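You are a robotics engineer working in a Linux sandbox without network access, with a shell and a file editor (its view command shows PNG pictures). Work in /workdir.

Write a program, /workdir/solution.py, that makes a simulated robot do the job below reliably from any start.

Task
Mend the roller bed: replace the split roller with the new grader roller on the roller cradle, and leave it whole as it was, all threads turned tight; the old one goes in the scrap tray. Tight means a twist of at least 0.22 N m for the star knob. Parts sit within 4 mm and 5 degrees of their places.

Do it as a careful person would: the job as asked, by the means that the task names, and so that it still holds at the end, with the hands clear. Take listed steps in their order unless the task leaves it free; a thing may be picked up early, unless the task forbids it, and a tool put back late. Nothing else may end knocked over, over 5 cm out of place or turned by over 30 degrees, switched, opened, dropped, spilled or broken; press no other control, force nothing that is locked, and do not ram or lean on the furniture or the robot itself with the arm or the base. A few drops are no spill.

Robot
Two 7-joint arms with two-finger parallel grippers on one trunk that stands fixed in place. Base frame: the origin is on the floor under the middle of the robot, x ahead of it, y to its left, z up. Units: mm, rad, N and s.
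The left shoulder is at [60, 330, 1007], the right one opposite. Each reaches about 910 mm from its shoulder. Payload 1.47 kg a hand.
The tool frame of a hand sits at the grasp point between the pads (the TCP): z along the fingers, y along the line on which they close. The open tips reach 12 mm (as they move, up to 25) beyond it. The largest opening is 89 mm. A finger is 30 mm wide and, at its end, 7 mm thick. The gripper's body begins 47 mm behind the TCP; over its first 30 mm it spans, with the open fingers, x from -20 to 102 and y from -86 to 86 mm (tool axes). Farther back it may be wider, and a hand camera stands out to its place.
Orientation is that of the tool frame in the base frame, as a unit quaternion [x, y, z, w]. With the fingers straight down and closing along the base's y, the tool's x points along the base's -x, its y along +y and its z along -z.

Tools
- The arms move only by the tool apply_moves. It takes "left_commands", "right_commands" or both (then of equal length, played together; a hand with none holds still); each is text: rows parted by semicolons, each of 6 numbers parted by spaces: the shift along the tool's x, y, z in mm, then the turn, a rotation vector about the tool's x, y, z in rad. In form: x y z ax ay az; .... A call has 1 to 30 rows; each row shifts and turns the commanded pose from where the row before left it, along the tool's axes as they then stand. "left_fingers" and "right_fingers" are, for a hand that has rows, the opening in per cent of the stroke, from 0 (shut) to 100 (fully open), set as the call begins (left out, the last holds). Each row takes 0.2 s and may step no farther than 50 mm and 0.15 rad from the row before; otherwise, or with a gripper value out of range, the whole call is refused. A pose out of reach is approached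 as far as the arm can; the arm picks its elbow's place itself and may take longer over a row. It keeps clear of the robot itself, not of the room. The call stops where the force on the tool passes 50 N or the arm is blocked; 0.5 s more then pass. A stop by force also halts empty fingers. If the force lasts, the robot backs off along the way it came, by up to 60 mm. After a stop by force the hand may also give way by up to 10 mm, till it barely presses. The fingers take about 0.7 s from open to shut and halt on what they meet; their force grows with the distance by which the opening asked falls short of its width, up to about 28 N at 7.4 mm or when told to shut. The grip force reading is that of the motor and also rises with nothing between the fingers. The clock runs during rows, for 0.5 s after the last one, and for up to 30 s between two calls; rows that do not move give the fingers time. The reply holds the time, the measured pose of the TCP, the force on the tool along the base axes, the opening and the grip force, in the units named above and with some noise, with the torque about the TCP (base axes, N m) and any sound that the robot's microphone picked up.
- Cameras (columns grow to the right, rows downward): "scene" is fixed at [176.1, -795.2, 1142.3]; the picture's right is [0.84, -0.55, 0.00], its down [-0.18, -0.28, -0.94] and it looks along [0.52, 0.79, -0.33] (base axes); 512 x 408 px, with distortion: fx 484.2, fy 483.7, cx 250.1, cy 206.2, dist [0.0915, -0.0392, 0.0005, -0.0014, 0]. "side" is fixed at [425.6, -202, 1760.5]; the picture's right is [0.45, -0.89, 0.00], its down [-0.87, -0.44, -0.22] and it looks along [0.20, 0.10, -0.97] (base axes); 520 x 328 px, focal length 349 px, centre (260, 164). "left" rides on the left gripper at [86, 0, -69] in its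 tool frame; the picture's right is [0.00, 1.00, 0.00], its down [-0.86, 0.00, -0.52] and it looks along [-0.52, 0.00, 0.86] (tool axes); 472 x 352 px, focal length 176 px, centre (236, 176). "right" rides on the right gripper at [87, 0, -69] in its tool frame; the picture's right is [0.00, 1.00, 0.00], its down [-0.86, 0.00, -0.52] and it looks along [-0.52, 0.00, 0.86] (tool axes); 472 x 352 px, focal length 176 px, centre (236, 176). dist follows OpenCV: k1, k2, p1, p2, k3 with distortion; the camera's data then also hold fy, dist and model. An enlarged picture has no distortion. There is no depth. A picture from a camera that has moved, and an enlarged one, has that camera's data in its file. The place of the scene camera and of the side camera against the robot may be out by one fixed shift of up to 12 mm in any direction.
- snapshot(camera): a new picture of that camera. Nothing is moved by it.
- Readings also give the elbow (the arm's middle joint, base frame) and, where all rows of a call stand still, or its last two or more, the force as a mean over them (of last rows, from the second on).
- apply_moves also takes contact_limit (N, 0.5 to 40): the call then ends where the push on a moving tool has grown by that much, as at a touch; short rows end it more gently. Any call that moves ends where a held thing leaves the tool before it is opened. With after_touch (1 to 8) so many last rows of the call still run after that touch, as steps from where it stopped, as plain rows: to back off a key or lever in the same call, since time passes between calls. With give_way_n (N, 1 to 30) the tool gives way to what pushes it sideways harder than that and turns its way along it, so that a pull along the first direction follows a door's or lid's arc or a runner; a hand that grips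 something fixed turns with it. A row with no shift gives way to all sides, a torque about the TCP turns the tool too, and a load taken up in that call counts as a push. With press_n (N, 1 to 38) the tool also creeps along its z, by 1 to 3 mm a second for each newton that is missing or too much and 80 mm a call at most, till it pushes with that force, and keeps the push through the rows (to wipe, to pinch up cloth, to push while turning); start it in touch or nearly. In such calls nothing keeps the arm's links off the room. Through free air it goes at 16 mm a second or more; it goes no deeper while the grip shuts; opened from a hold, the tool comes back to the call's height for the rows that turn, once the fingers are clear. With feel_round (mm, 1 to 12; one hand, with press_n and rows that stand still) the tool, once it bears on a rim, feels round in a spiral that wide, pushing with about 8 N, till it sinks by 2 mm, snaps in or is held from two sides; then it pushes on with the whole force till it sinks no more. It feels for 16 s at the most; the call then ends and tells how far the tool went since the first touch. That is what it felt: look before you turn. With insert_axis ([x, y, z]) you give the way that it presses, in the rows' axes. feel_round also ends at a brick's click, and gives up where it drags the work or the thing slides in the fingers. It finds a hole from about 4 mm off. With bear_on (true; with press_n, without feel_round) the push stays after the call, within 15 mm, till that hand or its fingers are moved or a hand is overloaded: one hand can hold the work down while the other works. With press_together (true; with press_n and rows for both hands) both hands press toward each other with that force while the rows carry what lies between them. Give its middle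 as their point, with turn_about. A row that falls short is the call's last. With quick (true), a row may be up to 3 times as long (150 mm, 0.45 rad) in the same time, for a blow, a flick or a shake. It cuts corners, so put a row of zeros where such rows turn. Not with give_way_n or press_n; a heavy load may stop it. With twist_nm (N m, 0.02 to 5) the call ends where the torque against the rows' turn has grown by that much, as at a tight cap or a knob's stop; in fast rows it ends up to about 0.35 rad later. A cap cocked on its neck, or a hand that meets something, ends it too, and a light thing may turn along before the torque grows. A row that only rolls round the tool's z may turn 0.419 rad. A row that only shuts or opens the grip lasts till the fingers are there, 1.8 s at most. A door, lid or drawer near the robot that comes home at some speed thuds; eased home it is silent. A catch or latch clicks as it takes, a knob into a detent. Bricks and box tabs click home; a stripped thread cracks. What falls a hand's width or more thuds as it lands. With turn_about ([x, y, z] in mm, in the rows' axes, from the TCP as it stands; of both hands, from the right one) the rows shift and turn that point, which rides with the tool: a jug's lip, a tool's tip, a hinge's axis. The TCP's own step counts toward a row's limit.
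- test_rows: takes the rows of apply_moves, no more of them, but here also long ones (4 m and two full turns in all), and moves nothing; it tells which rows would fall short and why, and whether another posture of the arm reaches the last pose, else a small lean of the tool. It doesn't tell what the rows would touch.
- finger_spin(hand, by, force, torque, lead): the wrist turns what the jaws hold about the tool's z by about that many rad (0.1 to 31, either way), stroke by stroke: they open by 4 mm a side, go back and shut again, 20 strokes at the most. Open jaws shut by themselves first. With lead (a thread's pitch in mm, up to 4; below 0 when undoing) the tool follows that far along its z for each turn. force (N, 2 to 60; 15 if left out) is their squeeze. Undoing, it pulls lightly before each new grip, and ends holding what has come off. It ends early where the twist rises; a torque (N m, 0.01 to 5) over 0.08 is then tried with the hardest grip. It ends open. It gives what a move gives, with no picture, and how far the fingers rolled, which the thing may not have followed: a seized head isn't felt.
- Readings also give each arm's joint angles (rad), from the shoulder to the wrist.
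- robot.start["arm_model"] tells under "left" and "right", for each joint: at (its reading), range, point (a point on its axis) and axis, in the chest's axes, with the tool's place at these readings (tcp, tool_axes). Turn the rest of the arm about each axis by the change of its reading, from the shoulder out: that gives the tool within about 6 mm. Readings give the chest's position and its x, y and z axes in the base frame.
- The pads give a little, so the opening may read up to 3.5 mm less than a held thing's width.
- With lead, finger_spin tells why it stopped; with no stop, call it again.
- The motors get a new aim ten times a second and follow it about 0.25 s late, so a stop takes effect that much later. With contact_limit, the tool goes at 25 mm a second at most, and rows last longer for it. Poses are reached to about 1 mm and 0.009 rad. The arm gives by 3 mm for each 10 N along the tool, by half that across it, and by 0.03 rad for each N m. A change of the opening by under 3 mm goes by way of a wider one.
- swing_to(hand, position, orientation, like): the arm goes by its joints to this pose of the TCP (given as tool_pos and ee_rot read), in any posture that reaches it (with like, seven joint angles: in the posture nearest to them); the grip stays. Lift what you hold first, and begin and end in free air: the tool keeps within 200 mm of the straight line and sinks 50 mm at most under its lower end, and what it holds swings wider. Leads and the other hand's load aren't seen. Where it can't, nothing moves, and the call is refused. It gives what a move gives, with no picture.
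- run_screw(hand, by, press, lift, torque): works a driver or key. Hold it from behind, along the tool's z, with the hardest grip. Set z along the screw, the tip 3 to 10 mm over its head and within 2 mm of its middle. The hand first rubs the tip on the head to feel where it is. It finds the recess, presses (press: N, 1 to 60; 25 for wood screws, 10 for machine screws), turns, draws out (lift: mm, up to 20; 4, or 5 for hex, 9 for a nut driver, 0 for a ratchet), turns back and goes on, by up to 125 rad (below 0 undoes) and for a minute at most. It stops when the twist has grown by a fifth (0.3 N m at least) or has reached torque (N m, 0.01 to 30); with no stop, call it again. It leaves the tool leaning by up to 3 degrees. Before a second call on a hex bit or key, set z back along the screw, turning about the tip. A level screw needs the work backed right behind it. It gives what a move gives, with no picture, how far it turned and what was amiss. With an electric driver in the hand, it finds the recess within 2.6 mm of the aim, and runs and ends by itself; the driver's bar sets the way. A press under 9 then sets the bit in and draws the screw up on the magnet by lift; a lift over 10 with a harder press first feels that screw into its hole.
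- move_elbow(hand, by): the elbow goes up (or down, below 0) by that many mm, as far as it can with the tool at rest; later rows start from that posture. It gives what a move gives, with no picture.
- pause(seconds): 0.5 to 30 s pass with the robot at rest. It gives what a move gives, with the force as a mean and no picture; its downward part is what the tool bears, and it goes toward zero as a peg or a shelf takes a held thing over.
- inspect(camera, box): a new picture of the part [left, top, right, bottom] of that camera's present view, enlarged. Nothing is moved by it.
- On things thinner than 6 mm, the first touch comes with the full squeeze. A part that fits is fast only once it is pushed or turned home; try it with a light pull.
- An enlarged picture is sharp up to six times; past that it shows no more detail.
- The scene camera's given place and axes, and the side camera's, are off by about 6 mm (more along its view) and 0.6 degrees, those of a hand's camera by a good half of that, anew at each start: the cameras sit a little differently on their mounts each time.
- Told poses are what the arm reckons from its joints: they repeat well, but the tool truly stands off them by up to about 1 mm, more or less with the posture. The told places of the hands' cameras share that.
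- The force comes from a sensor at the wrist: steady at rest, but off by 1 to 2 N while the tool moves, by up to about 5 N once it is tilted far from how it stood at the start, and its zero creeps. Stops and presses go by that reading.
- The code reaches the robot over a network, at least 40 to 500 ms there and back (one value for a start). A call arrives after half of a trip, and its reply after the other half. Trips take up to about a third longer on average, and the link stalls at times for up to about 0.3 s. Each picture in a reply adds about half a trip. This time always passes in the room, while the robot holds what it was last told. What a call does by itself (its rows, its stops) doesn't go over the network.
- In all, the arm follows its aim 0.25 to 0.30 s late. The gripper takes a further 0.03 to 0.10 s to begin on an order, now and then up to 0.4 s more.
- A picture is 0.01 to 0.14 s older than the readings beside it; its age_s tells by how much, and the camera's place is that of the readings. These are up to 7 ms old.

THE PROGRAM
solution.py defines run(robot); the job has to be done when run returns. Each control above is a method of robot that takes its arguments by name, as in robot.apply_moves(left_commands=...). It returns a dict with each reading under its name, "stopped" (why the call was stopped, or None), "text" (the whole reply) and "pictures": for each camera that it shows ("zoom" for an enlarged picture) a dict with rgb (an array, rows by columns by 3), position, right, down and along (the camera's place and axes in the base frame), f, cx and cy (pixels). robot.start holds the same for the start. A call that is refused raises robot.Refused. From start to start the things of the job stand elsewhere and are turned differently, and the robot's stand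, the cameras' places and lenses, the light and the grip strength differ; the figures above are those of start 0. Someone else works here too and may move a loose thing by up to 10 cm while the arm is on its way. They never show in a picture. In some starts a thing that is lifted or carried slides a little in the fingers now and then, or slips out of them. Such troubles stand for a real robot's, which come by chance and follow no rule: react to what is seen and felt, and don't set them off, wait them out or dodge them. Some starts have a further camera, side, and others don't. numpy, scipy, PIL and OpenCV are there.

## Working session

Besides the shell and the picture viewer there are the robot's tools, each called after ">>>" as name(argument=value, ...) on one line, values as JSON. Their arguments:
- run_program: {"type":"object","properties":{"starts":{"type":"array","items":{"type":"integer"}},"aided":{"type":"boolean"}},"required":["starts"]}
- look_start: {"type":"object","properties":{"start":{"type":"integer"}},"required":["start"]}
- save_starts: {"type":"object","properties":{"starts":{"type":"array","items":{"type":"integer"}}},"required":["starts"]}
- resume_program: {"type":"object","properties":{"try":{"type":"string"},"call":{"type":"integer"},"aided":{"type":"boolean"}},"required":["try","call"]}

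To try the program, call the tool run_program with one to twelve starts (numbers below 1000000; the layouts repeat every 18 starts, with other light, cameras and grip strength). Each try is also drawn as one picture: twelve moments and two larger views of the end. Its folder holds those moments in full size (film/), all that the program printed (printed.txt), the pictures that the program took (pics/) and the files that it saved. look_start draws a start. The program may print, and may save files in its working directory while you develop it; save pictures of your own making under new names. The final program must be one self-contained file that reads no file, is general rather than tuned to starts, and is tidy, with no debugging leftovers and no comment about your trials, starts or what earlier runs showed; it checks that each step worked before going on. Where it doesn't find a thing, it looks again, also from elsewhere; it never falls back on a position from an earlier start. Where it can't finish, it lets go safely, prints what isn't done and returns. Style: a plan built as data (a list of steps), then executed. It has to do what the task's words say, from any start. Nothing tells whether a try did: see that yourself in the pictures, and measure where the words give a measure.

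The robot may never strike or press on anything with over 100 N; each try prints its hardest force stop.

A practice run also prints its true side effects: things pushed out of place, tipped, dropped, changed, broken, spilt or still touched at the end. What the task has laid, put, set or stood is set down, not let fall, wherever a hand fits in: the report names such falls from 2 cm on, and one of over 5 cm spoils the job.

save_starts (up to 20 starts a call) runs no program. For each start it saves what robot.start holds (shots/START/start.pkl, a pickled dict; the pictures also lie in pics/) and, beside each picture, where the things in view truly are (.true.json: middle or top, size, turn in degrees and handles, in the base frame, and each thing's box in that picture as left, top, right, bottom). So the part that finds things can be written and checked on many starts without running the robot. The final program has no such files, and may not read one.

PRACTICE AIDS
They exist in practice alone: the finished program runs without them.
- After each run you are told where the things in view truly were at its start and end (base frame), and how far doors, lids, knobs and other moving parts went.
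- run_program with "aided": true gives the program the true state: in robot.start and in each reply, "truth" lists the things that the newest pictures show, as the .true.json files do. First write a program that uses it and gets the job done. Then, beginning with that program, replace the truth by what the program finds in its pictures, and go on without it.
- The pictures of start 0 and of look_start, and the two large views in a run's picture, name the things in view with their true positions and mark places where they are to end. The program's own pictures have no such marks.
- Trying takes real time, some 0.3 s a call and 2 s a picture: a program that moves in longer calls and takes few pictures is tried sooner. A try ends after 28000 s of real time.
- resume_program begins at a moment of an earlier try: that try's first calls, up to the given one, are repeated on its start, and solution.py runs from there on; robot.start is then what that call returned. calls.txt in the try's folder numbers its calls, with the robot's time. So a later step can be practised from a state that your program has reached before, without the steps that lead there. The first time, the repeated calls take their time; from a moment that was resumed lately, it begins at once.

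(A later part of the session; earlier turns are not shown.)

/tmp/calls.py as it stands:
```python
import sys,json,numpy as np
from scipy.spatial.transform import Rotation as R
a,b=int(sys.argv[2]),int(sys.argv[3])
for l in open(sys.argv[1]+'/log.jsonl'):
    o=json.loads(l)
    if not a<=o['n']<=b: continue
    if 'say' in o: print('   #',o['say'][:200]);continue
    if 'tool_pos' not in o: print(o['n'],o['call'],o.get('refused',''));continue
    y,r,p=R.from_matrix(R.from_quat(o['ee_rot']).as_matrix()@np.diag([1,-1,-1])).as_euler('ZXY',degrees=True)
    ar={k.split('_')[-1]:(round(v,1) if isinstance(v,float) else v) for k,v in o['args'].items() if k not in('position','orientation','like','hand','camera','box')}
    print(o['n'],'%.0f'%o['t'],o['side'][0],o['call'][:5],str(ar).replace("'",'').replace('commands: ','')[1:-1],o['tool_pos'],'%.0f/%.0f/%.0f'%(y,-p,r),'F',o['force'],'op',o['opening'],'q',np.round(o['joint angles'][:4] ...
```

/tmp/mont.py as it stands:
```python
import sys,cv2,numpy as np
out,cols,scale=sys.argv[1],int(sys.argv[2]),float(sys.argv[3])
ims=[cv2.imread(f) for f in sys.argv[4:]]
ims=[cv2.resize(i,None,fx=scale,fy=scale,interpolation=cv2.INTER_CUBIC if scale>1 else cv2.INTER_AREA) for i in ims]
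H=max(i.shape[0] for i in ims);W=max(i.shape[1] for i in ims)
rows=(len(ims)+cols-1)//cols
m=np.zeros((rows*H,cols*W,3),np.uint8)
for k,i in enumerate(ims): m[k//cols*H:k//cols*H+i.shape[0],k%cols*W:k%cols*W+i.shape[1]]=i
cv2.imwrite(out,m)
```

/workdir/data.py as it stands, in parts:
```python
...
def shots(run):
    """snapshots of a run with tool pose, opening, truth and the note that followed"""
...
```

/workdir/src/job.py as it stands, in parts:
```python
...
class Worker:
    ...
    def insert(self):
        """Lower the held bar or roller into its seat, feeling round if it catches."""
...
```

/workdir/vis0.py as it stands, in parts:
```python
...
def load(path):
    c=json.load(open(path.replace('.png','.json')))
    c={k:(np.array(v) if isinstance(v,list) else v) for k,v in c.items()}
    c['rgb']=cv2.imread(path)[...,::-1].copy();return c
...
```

View /workdir/runs/016_start1/film.png

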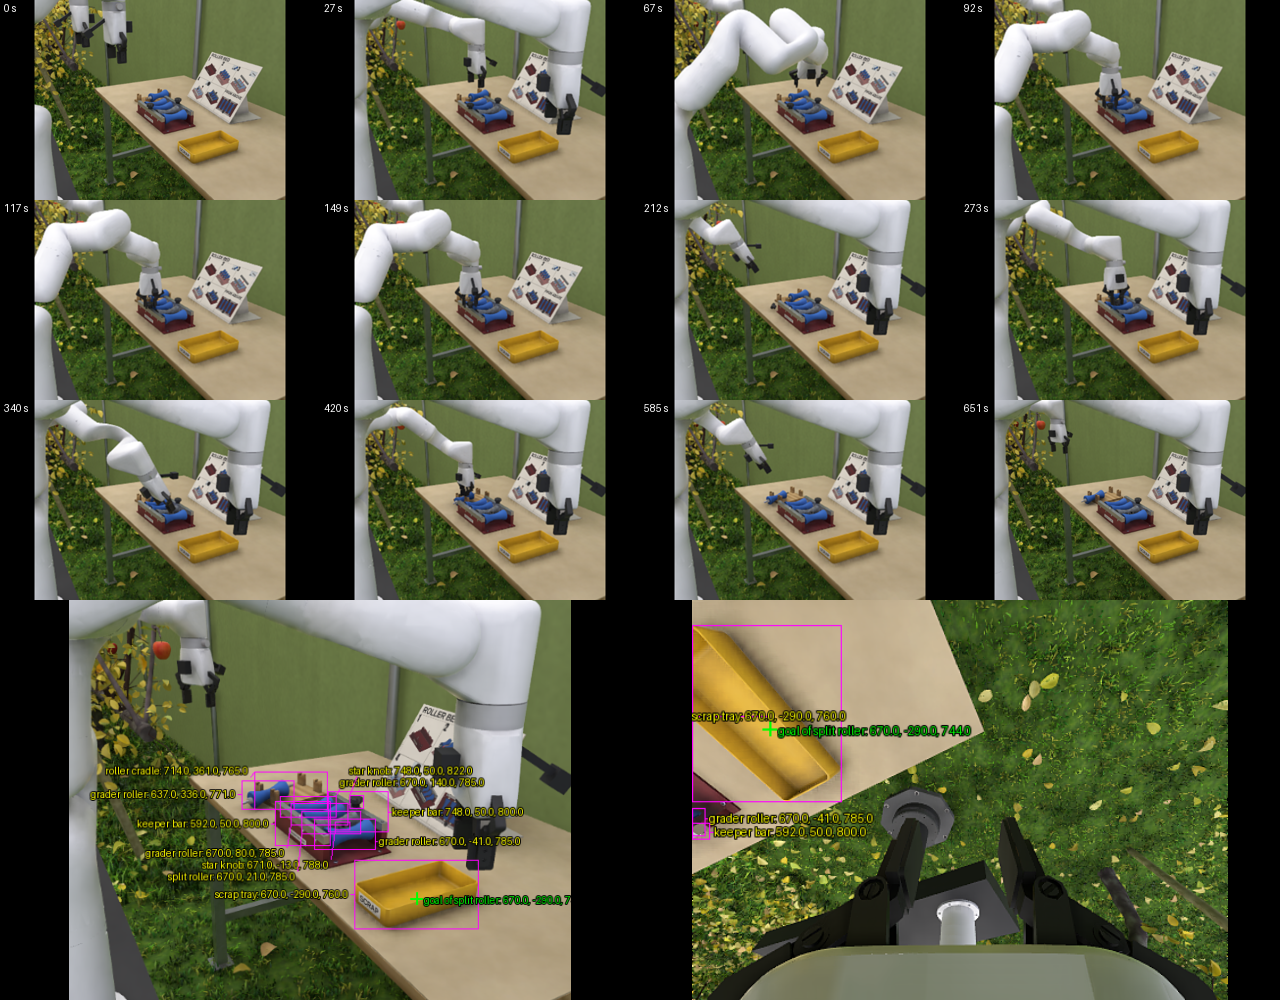

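```bash
cd /workdir && cat > /tmp/a.py <<'E'
import sys;sys.path.insert(0,'/workdir')
from data import *
F=[]
for r,a,b in(('runs/016_start12',73,84),('runs/016_start1',122,138),('runs/016_start0',77,88)):
    F+=[s['file'] for s in shots(r) if a<=s['n']<=b and s['zoom']]
os.system('python3 /tmp/mont.py view/m1.png 3 1 '+' '.join(F))
for st in range(18):
    T=sum((json.load(open(f))['things'] for f in glob.glob(f'shots/{st}/pics/*.true.json')),[])
    c=[t for t in T if 'cradle' in t['name']];r=max([t for t in T if t['name']=='grader roller'],key=lambda t:t['centre'][1])
    print(st,r['centre'],r['yaw'],c and (c[0]['centre'],c[0]['size'],c[0]['yaw']))
E
python3 /tmp/a.py; python3 /tmp/calls.py runs/016_start12 248 256 | cut -c1-170;python3 /tmp/calls.py runs/016_start12 298 302 | cut -c1-170
```

```text
0 [736.0, 220.0, 785.0] -90.0 []
1 [752.0, 255.0, 785.0] -78.0 []
2 [705.0, 255.0, 785.0] -88.0 ([703.0, 296.0, 765.0], [140.0, 180.0, 49.0], -88.0)
3 [764.0, 297.0, 785.0] -109.0 []
4 [702.0, 321.0, 785.0] -117.0 []
5 [665.0, 240.0, 785.0] -125.0 ([688.0, 274.0, 765.0], [140.0, 180.0, 49.0], -125.0)
6 [772.0, 315.0, 785.0] -115.0 []
7 [684.0, 429.0, 785.0] -91.0 []
8 [720.0, 308.0, 785.0] -97.0 []
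9 [654.0, 314.0, 785.0] -105.0 []
10 [730.0, 442.0, 785.0] -127.0 []
11 [764.0, 355.0, 785.0] -98.0 []
12 [733.0, 279.0, 785.0] -72.0 []
13 [776.0, 376.0, 785.0] -72.0 []
14 [636.0, 204.0, 785.0] -84.0 ([632.0, 245.0, 765.0], [140.0, 180.0, 49.0], -84.0)
15 [672.0, 274.0, 785.0] -53.0 ([648.0, 307.0, 765.0], [140.0, 180.0, 49.0], -53.0)
16 [659.0, 396.0, 785.0] -85.0 []
17 [632.0, 334.0, 785.0] -115.0 ([649.0, 371.0, 765.0], [140.0, 180.0, 49.0], -115.0)
248 473 l apply 3 [508.1, 260.0, 939.7] -0/30/-0 F [0.7, 0.3, -0.2] op 88.8 q [0.9, -0.4, -0.7, 2.6]   
249 476 l swing  [546.6, 109.8, 940.2] 0/-0/-0 F [0.4, 0.1, 0.1] op 88.8 q [0.4, 0.2, 0.0, 1.8]   
250 478 l apply fingers: 45.5, 5 [547.2, 110.0, 867.6] 1/0/-0 F [0.3, 0.2, 0.1] op 40.0 q [0.4, 0.3, 0.0, 1.9]   
251 479 l apply 2 [546.0, 109.3, 847.0] 0/-0/-0 F [0.3, 0.0, 0.0] op 40.0 q [0.4, 0.4, 0.0, 1.9]   
252 480 l apply 3 [546.5, 110.2, 826.4] 0/0/-0 F [0.3, 0.0, 0.1] op 40.0 q [0.4, 0.4, 0.0, 2.0]   
253 484 l apply limit: 6, 13 [546.9, 110.1, 797.7] 1/-0/-0 F [0.4, 0.1, 0.1] op 40.0 q [0.4, 0.4, 0.0, 2.0]   
254 485 l apply fingers: 0.0, 2 [546.8, 110.1, 797.8] 1/-0/-0 F [0.0, -0.1, 0.5] op 35.5 q [0.4, 0.4, 0.0, 2.0]   
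255 486 l apply fingers: 54.1, 2 [546.8, 110.1, 797.8] 1/-0/-0 F [0.2, 0.5, 0.1] op 48.0 q [0.4, 0.4, 0.0, 2.0]   
256 487 l apply 4 [546.6, 109.6, 825.7] 0/-0/-0 F [0.6, 0.0, -0.2] op 48.0 q [0.4, 0.4, 0.0, 2.0]   
   # SETBACK the fingers did not get round the new roller
298 558 l apply 2 [544.3, 113.6, 822.5] -4/15/-6 F [0.4, 0.0, -0.1] op 40.3 q [0.3, 0.3, 0.1, 2.3]   
299 561 l apply limit: 6, 13 [545.1, 112.3, 794.4] -4/15/-6 F [0.1, -0.1, 0.1] op 40.3 q [0.3, 0.3, 0.1, 2.3]   
300 563 l apply fingers: 0.0, 2 [544.9, 112.1, 794.5] -4/15/-6 F [-0.1, -0.4, 0.5] op 34.4 q [0.3, 0.3, 0.1, 2.3]   
301 564 l apply fingers: 54.1, 2 [544.9, 112.1, 794.5] -4/15/-6 F [0.3, 0.1, 0.0] op 48.3 q [0.3, 0.3, 0.1, 2.3]   
302 565 l apply 4 [544.4, 114.1, 821.8] -4/15/-6 F [0.4, -0.1, -0.1] op 48.3 q [0.3, 0.3, 0.1, 2.3]   
   # SETBACK the fingers did not get round the new roller
```

View /workdir/view/m1.png

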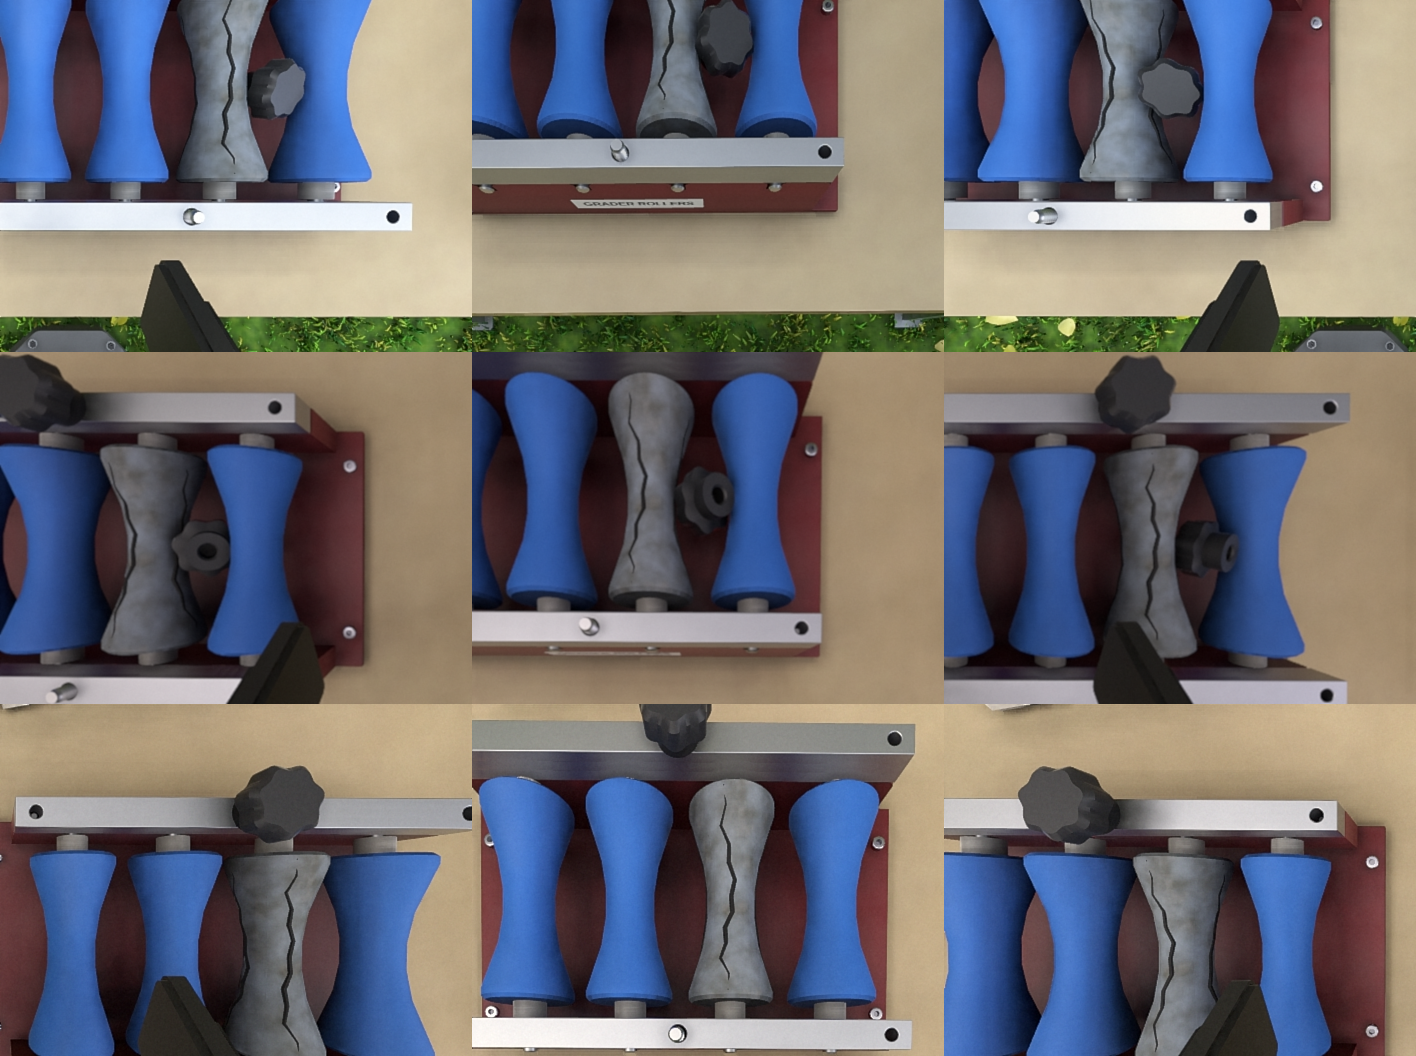

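```bash
cd /workdir && ls && wc -l src/*.py && cat src/geo.py src/parts.py
```

```text
__pycache__
build_aided.sh
build_dev.sh
data.py
kin.py
lab.py
lib0.py
lib1.py
main.py
pics
runs
shots
sol_aided.py
solution.py
src
start0
t1.py
t2.py
view
vis0.py
  229 src/bench.py
   34 src/dev.py
   39 src/drops.py
  166 src/eyes.py
   52 src/eyes_truth.py
  193 src/geo.py
  516 src/job.py
  215 src/parts.py
  187 src/see.py
 1631 total
import math
from itertools import product

import cv2
import numpy as np
from scipy.spatial import ConvexHull
from scipy.spatial.transform import Rotation

DEG = math.pi / 180


class Setback(Exception):
    """One attempt went wrong; the step looks again and starts over."""


class NotDone(Exception):
    """A step cannot be finished."""


# ---------------------------------------------------------------- poses (4 x 4, mm and rad)

def shift(x=0.0, y=0.0, z=0.0):
    pose = np.eye(4)
    pose[:3, 3] = x, y, z
    return pose


def turn(x=0.0, y=0.0, z=0.0):
    pose = np.eye(4)
    pose[:3, :3] = Rotation.from_rotvec([x, y, z]).as_matrix()
    return pose


def apply(pose, points):
    return np.asarray(points, float) @ pose[:3, :3].T + pose[:3, 3]


def inverse(pose):
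    return np.linalg.inv(pose)


def wrap(angle):
    return (angle + math.pi) % (2 * math.pi) - math.pi


def heading(pose):
    return math.atan2(pose[1, 0], pose[0, 0])


def difference(a, b):
    """The shift and the rotation vector that lead from pose a to pose b, in a's axes."""
    step = inverse(a) @ b
    return np.r_[step[:3, 3], Rotation.from_matrix(step[:3, :3]).as_rotvec()]


def distance(a, b):
    return np.linalg.norm(a[:3, 3] - b[:3, 3])


def separation(a, b):
    """How far two poses are apart, a turn counting at 100 mm from its axis."""
    step = difference(a, b)
    return max(np.linalg.norm(step[:3]), 100 * np.linalg.norm(step[3:]))


def attitude(yaw=0.0, lean=0.0, roll=0.0):
    """Fingers down, the camera's side towards yaw and raised by lean."""
    return turn(z=yaw) @ turn(x=roll) @ turn(y=-lean) @ turn(x=math.pi)


def angles(pose):
    """Yaw, lean and roll of a tool pose."""
    yaw, roll, pitch = Rotation.from_matrix((pose @ turn(x=math.pi))[:3, :3]).as_euler('ZXY')
    return np.array([yaw, -pitch, roll])


def about(point, pose):
    """The motion pose, carried out about a point."""
    return shift(*point) @ pose @ shift(*-np.asarray(point, float))


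def levelled(pose):
    return shift(*pose[:3, 3]) @ turn(z=heading(pose))


def at_height(pose, z):
    return shift(z=z - pose[2, 3]) @ pose


# ---------------------------------------------------------------- the arms

STROKE = 88.8           # the gripper's largest opening
WRIST = 246.8, 76.0     # the wrist's centre: behind the TCP, and beside the tool's axis
REACH = 646.0           # from the shoulder to the wrist's centre, at the most


class Arm:
    """One arm with its gripper; every move is reckoned from the measured pose."""

    def __init__(self, robot, side):
        self.robot, self.side = robot, side
        self.sign = 1 if side == 'left' else -1
        self.shoulder = np.add(robot.start['chest position'], robot.start['arm_model'][side]['point'][0])
        self.rest = shift(520, self.sign * 560, 1010) @ attitude(self.sign * 0.45)
        self.error = np.zeros(3)        # what the told place of the tool lacks
        self.note(robot.start)

    def note(self, reply):
        def reading(name):
            return np.array(reply[f'{self.side}_{name}'], float)
        self.pose = shift(*(reading('tool_pos') + self.error))
        self.pose[:3, :3] = Rotation.from_quat(reading('ee_rot')).as_matrix()
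        self.force, self.moment = reading('force'), reading('moment')
        self.opening, self.joints = float(reading('opening')), reading('joint angles')
        return reply['stopped']

    def correct(self, error):
        self.error, self.pose = self.error + error, shift(*error) @ self.pose

    def bearing(self, pose):
        """The direction from the shoulder to a pose."""
        return math.atan2(pose[1, 3] - self.shoulder[1], pose[0, 3] - self.shoulder[0])

    def spare(self, pose):
        """How much reach is left with the tool at this pose (below 0: out of reach)."""
        axis = pose[:3, 2]
        way = pose[:3, 3] - WRIST[0] * axis - self.shoulder
        along = way @ axis
        if abs(wrap(angles(pose)[0] - self.bearing(pose))) > 160 * DEG:
            return -1.0
        return REACH - math.hypot(along, np.linalg.norm(way - along * axis) - WRIST[1])

    def within_reach(self, pose):
        """The pose, drawn in towards the shoulder if it lies beyond the reach."""
        bearing, excess = self.bearing(pose), max(0.0, -self.spare(pose))
        return shift(-excess * math.cos(bearing), -excess * math.sin(bearing)) @ pose

    def follow(self, poses=(), opening=None, wait=0, **options):
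        """Run the tool through poses and let it settle; gives why it was stopped, or None."""
        path = [self.pose] * (1 + wait) + list(poses)
        rows = [' '.join(f'{v:.5f}' for v in difference(a, b)) for a, b in zip(path, path[1:] + path[-1:])]
        if opening is not None:
            options[f'{self.side}_fingers'] = float(np.clip(100 * opening / STROKE, 0, 100))
        for first in range(0, len(rows), 30):
            options[f'{self.side}_commands'] = ';'.join(rows[first:first + 30])
            stopped = self.note(self.robot.apply_moves(**options))
            if stopped:
                return stopped
        return None

    def line(self, start, goal, step=45.0):
        """Poses from start to goal; the wrist turns the way that keeps it off its end stops."""
        first, last = angles(start), angles(goal)
        now = self.bearing(self.pose) + self.sign * self.joints[6]
        first[0] = now + wrap(first[0] - now)
        last[0] = self.bearing(goal) + wrap(last[0] - self.bearing(goal))
        count = math.ceil(max(distance(start, goal) / step, np.linalg.norm(last - first) / 0.13, 1))
        return [shift(*(start + (goal - start) * t)[:3, 3]) @ attitude(*(first + (last - first) * t))
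                for t in np.arange(1, count + 1) / count]

    def move(self, goal, step=45.0, **options):
        return self.follow(self.line(self.pose, goal, step), **options)

    def nudge(self, x=0.0, y=0.0, z=0.0, step=45.0, **options):
        return self.move(shift(x, y, z) @ self.pose, step, **options)

    def off(self, goal):
        return separation(self.pose, goal)

    def settle(self, goal):
        """Take out what error is left at a pose in free air."""
        for _ in range(3):
            if self.off(goal) < 0.9:
                break
            self.move(goal)
        if self.off(goal) > 3:
            raise Setback(f'the {self.side} hand fell {self.off(goal):.0f} mm short')

    def swivel(self, centre, angle, rise=0.0, step=0.14, **options):
        """Turn the hand about the upright line through centre."""
        count = math.ceil(abs(angle) / step)
        return self.follow([shift(z=rise * t) @ about(centre, turn(z=angle * t)) @ self.pose
                            for t in np.arange(1, count + 1) / count], **options)

    def swing(self, goal):
        """Go through free air to a pose, ending with the elbow up."""
        bearing = self.bearing(goal)
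        like = [-self.sign * bearing, 0.4, 0.0, 1.6, 0.0, 1.3, self.sign * wrap(angles(goal)[0] - bearing)]
        try:
            self.note(self.robot.swing_to(hand=self.side, position=goal[:3, 3].tolist(), like=like,
                                          orientation=Rotation.from_matrix(goal[:3, :3]).as_quat().tolist()))
        except self.robot.Refused:
            self.move(goal)


# ---------------------------------------------------------------- shapes: lists of (colour, convex pieces)

WALL = 78.0                             # the bed's walls, either side of its middle
SLOTS = (-90.0, -30.0, 30.0, 90.0)      # the rollers' places along the walls
AXLE = 45.0                             # a roller's height above the table, in the bed or on the cradle
TRAY_FLOOR = 4.0
PITCH = 1.25                            # of the studs
THREAD = 7.5                            # how far a knob rises before it comes off
PROFILE = ((0, 14.1), (10, 14.5), (20, 15.9), (30, 18.3), (38, 21.0), (46, 23.4), (52, 25.3), (54.5, 25.4),
           (57.8, 24.2))                # a roller's radius, from its middle outwards


def block(x, y, z):
    """The corners of a box, given as its extents along x, y and z."""
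    return np.array([(a, b, c) for a in x for b in y for c in z], float)


def drum(*rings, x=0.0, y=0.0):
    """An upright round piece, given as rings of (radius, z)."""
    angle = np.linspace(0, 2 * math.pi, 32, endpoint=False)
    return np.vstack([np.c_[x + r * np.cos(angle), y + r * np.sin(angle), 0 * angle + z] for r, z in rings])


def placed(pose, shape):
    return [(colour, [apply(pose, piece) for piece in pieces]) for colour, pieces in shape]


def merged(shape):
    """The shape with all pieces of one colour in one group."""
    groups = {}
    for colour, pieces in shape:
        groups.setdefault(colour, []).extend(pieces)
    return list(groups.items())


def roller_shape(colour):
    rings = [(r, -s) for s, r in PROFILE[:0:-1]] + [(r, s) for s, r in PROFILE]
    return placed(turn(y=math.pi / 2), [(colour, [drum(*pair) for pair in zip(rings, rings[1:])])])


def knob_shape():
    def bevelled(radius, **middle):
        return drum((radius - 1.5, -1.3), (radius, 0.7), (radius, 10.5), (radius - 1.5, 12.5), **middle)
    lobes = [bevelled(5.8, x=12 * math.cos(a), y=12 * math.sin(a)) for a in np.arange(7) * 2 * math.pi / 7]
    return [('dark', lobes + [bevelled(15.75), drum((10.3, -12.5), (10.3, 0))])]


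def hand_shape(opening):
    """What hides the view: the fingers with their links, and the gripper's body."""
    half, tip = opening / 2, 25 - 13 * (opening / STROKE) ** 3
    pieces = [block((-40, 24), (-45, 45), (-80, -46))]
    for side in (-1, 1):
        pieces.append(block((-16, 16), (side * (half - 0.5), side * (half + 12)), (-40, tip)))
        pieces.append(np.vstack([block((-16, 17), (side * (half + 5), side * (half + 17)), (tip - 39,)),
                                 block((-16, 17), (side * (half + 5), side * 75), (-56,))]))
    return [('dark', pieces)]


OPEN_FINGERS = [('dark', [block((-x, x), (side * 44.4, side * y), (-30, tip))
                          for side in (-1, 1) for x, y, tip in ((14.6, 52, 10.5), (12, 55.4, -5.7))])]
BED_FRAME = [('red', [block((-90, 90), (-144, 144), (0, 6))]
              + [block((x - 8, x + 8), (-122, 122), (6, 50)) for x in (-WALL, WALL)])]


# ---------------------------------------------------------------- the parts

TIP = 23.5      # how far the nearly shut fingers reach beyond the TCP


def box_points(half):
    """Points all over a box."""
    axes = [np.linspace(-h, h, 2 + int(h // 12)) for h in half]
    return np.stack(np.meshgrid(*axes), -1).reshape(-1, 3)


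def hand_points(opening):
    """Points on the outside of the gripper, its camera and the wrist, in the tool frame."""
    half = opening / 2
    rings = [(15, half, TIP), (15, half + 8, TIP), (15, half + 9, 14), (15, half + 11, 5), (15, half + 11, -10),
             (15, half + 16, -20), (18, half + 30, -35), (20, half + 42, -47), (30, 70, -62), (40, 75, -80),
             (45, 75, -140), (60, 75, -200), (75, 75, -270)]
    points = [(a * x, b * y, z) for x, y, z in rings for a in (-1, -0.5, 0, 0.5, 1) for b in (-1, 1)]
    points += [(x, y, z) for x, z in ((-20, -47), (-40, -80), (40, -80), (-45, -140), (-60, -200)) for y in (-35, 0, 35)]
    points += [(x, y, z) for x in (65, 102) for y in (-22, 22) for z in (-47, -95)]
    return np.array(points, float)


class Part:
    """A loose thing. Its frame lies in its middle, with x along its length and z up."""
    half = ()           # half its size
    shape = ()
    yaws = np.arange(0, 180, 6) * DEG   # at which it is looked for
    levels = range(10, 91, 10)          # the heights above the table at which it is looked for
    freedom = (12, 12, 12, 0.3, 0.3, 0.3)   # how far a fit may move it from there
    spins = (0.0,)      # the turns from which a fit of its shape begins
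    play = ()           # the spread of its pose between the shut fingers
    width = 0.0         # between the shut fingers
    gap = 0.0           # the opening with which the fingers go round it
    lift = 0.0          # how far it goes straight up to come clear of its seat
    leans = ()          # of the hand that may hold it
    aim = 0.0           # the height on it at which the fingers point
    offsets = (0,)      # where along its length it may be picked up after a fall
    depths = ()         # how far the fingers then go beyond their aim, the best first
    turns = ()          # the turns of its frame that bring two opposite sides to y
    headings = (0, math.pi / 2)     # with which it may be laid on the table
    rests = (0,)        # the tilts about y with which it lies still on the table, the best first

    def __init__(self, name, seat=None, seated=False):
        self.name, self.seat, self.seated = name, seat, seated
        self.pose = seat if seated else None
        self.astray = False     # whether it lies tilted, or on top of something
        self.spot = None        # where it lies while it is off
        self.tight = False      # whether it was felt to be screwed tight

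    def hull(self):
        """What it hides in a picture."""
        return self.shape

    def corners(self):
        return np.vstack([piece for _, pieces in self.hull() for piece in pieces])

    def lies(self):
        """The ways in which it may lie, each with the shape that it then shows."""
        return [(turn(y=pitch * DEG), self.shape) for pitch in (0, -14, 14)]

    def upright(self, pose):
        return pose[2, 2] > 0.92 and abs(pose[2, 0]) * self.half[0] < 7

    def in_seat(self, pose):
        return (self.seat is not None and self.upright(pose) and distance(pose, self.seat) < 3.5
                and abs(pose[:3, 0] @ self.seat[:3, 1]) < 0.04)

    def needs(self, spot, points):
        """Whether some points take the room that the fingers need round it on a spot."""
        local = np.abs(apply(inverse(spot), points))[:, :2]
        return np.any(np.all(local < np.maximum(np.add(self.half[:2], 12), self.gap / 2 + 22), axis=1))

    def resting(self, tilt):
        """Its pose over a point of the table, when it lies there at a tilt."""
        pose = turn(y=tilt * DEG)
        return shift(z=-apply(pose, self.corners())[:, 2].min()) @ pose

    def grip(self, lean):
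        """The tool's pose on it, with the fingers as deep as its support allows."""
        depth = (self.aim + self.half[2] - 4 - 15 * math.sin(lean)) / math.cos(lean)
        return shift(z=self.aim) @ attitude(0, lean) @ shift(z=depth - TIP)

    def stances(self, pose):
        """The poses that serve as well as this one, each with a cost."""
        return [(0.0, pose @ turn(z=yaw)) for yaw in (0, math.pi)]


class Knob(Part):
    half, width, gap, lift, leans, aim = (18.0, 18.0, 12.5), 35.6, 46.0, 20.0, (0, 15, 20, 25, 30, 35), 6.0
    shape, yaws, spins, play = knob_shape(), (0.0,), (0.0, 0.3, 0.6), (5, 0.5, 5, 0.01, 0.08, 0.5)
    turns, rests = [turn(z=yaw * DEG) for yaw in range(0, 360, 15)], (0, 60, -60, 88, -88, 180)
    depths, headings = (12, 7, 3), (0,)

    def lies(self):
        return [(turn(z=yaw * DEG) @ turn(y=tilt * DEG), self.shape) for tilt in (0, 35, 65, 95, 135, 180)
                for yaw in range(0, 360, 60 if tilt % 180 else 360)]

    def in_seat(self, pose):
        """On its stud, at any height."""
        x, y, z = pose[:3, 3] - self.seat[:3, 3]
        return self.upright(pose) and math.hypot(x, y) < 4 and -4 < z < THREAD + 4

    def stances(self, pose):
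        return [(0.0, about(pose[:3, 3], turn(z=yaw * DEG)) @ pose) for yaw in range(0, 360, 20)]


class Bar(Part):
    half, width, gap, lift, leans = (125.0, 8.0, 10.0), 16.0, 22.5, 35.0, (0, 30, 35, 40)
    shape = [('silver', [block((-124.8, 124.8), (-7.8, 7.8), (10,))]),
             ('hole', [drum((radius, 10), x=x) for x, radius in ((-114, 3.45), (0, 4.5), (114, 3.45))])]
    flank = [('silver', [block((-124.8, 124.8), (8,), (-9.8, 9.8))])]
    play, offsets, depths = (3, 0.5, 3, 0.003, 0.015, 0.005), (0, -20, 20, -40, 40, -60, 60), (6, 2, -2)
    turns = [turn(x=roll * DEG) @ turn(z=yaw * DEG) for roll in range(0, 360, 90) for yaw in (0, 180)]

    def hull(self):
        return [('silver', [block(*((-half, half) for half in self.half))])]

    def lies(self):
        return super().lies() + [(pitch @ turn(x=math.pi / 2), self.flank) for pitch, _ in super().lies()]

    def grip(self, lean):
        """Leaning fingers keep their lowest edge in the middle, between the rollers' ends."""
        return shift(z=-6) @ attitude(0, lean) @ shift(15, 0, -TIP) if lean else super().grip(lean)

    def stances(self, pose):
        """The pins leave the bar play enough to come off and go on slightly rolled."""
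        rolls = (0, -1.5, 1.5, -3, 3, -4, 4, -5, 5, -6, 6)
        return [(12 * abs(roll), pose @ turn(z=yaw) @ about((0, 0, -10), turn(x=roll * DEG)))
                for roll in rolls for yaw in (0, math.pi)]


class Roller(Part):
    half, width, gap, lift, leans = (88.0, 25.0, 25.0), 29.4, 42.0, 25.0, (0, 10, 15, 20, 25, 30, 35, 40)
    shape, levels, play = roller_shape('blue'), range(25, 106, 10), (3, 0.5, 3, 0.003, 0.03, 0.005)
    turns = [turn(x=roll * DEG) @ turn(z=yaw * DEG) for roll in range(-45, 46, 15) for yaw in (0, 180)]
    depths, freedom = (18, 12, 7), (12, 12, 12, 0, 0.3, 0.3)


class SplitRoller(Roller):
    shape = roller_shape('grey')


class Tray(Part):
    half, levels, freedom = (110.0, 55.0, 20.0), (20,), (12, 12, 0, 0, 0, 0.3)
    shape = [('yellow', [np.vstack([drum((10, -20), (10, 20), x=x, y=y) for x in (-100, 100) for y in (-45, 45)])])]

    def lies(self):
        return [(np.eye(4), self.shape)]
```

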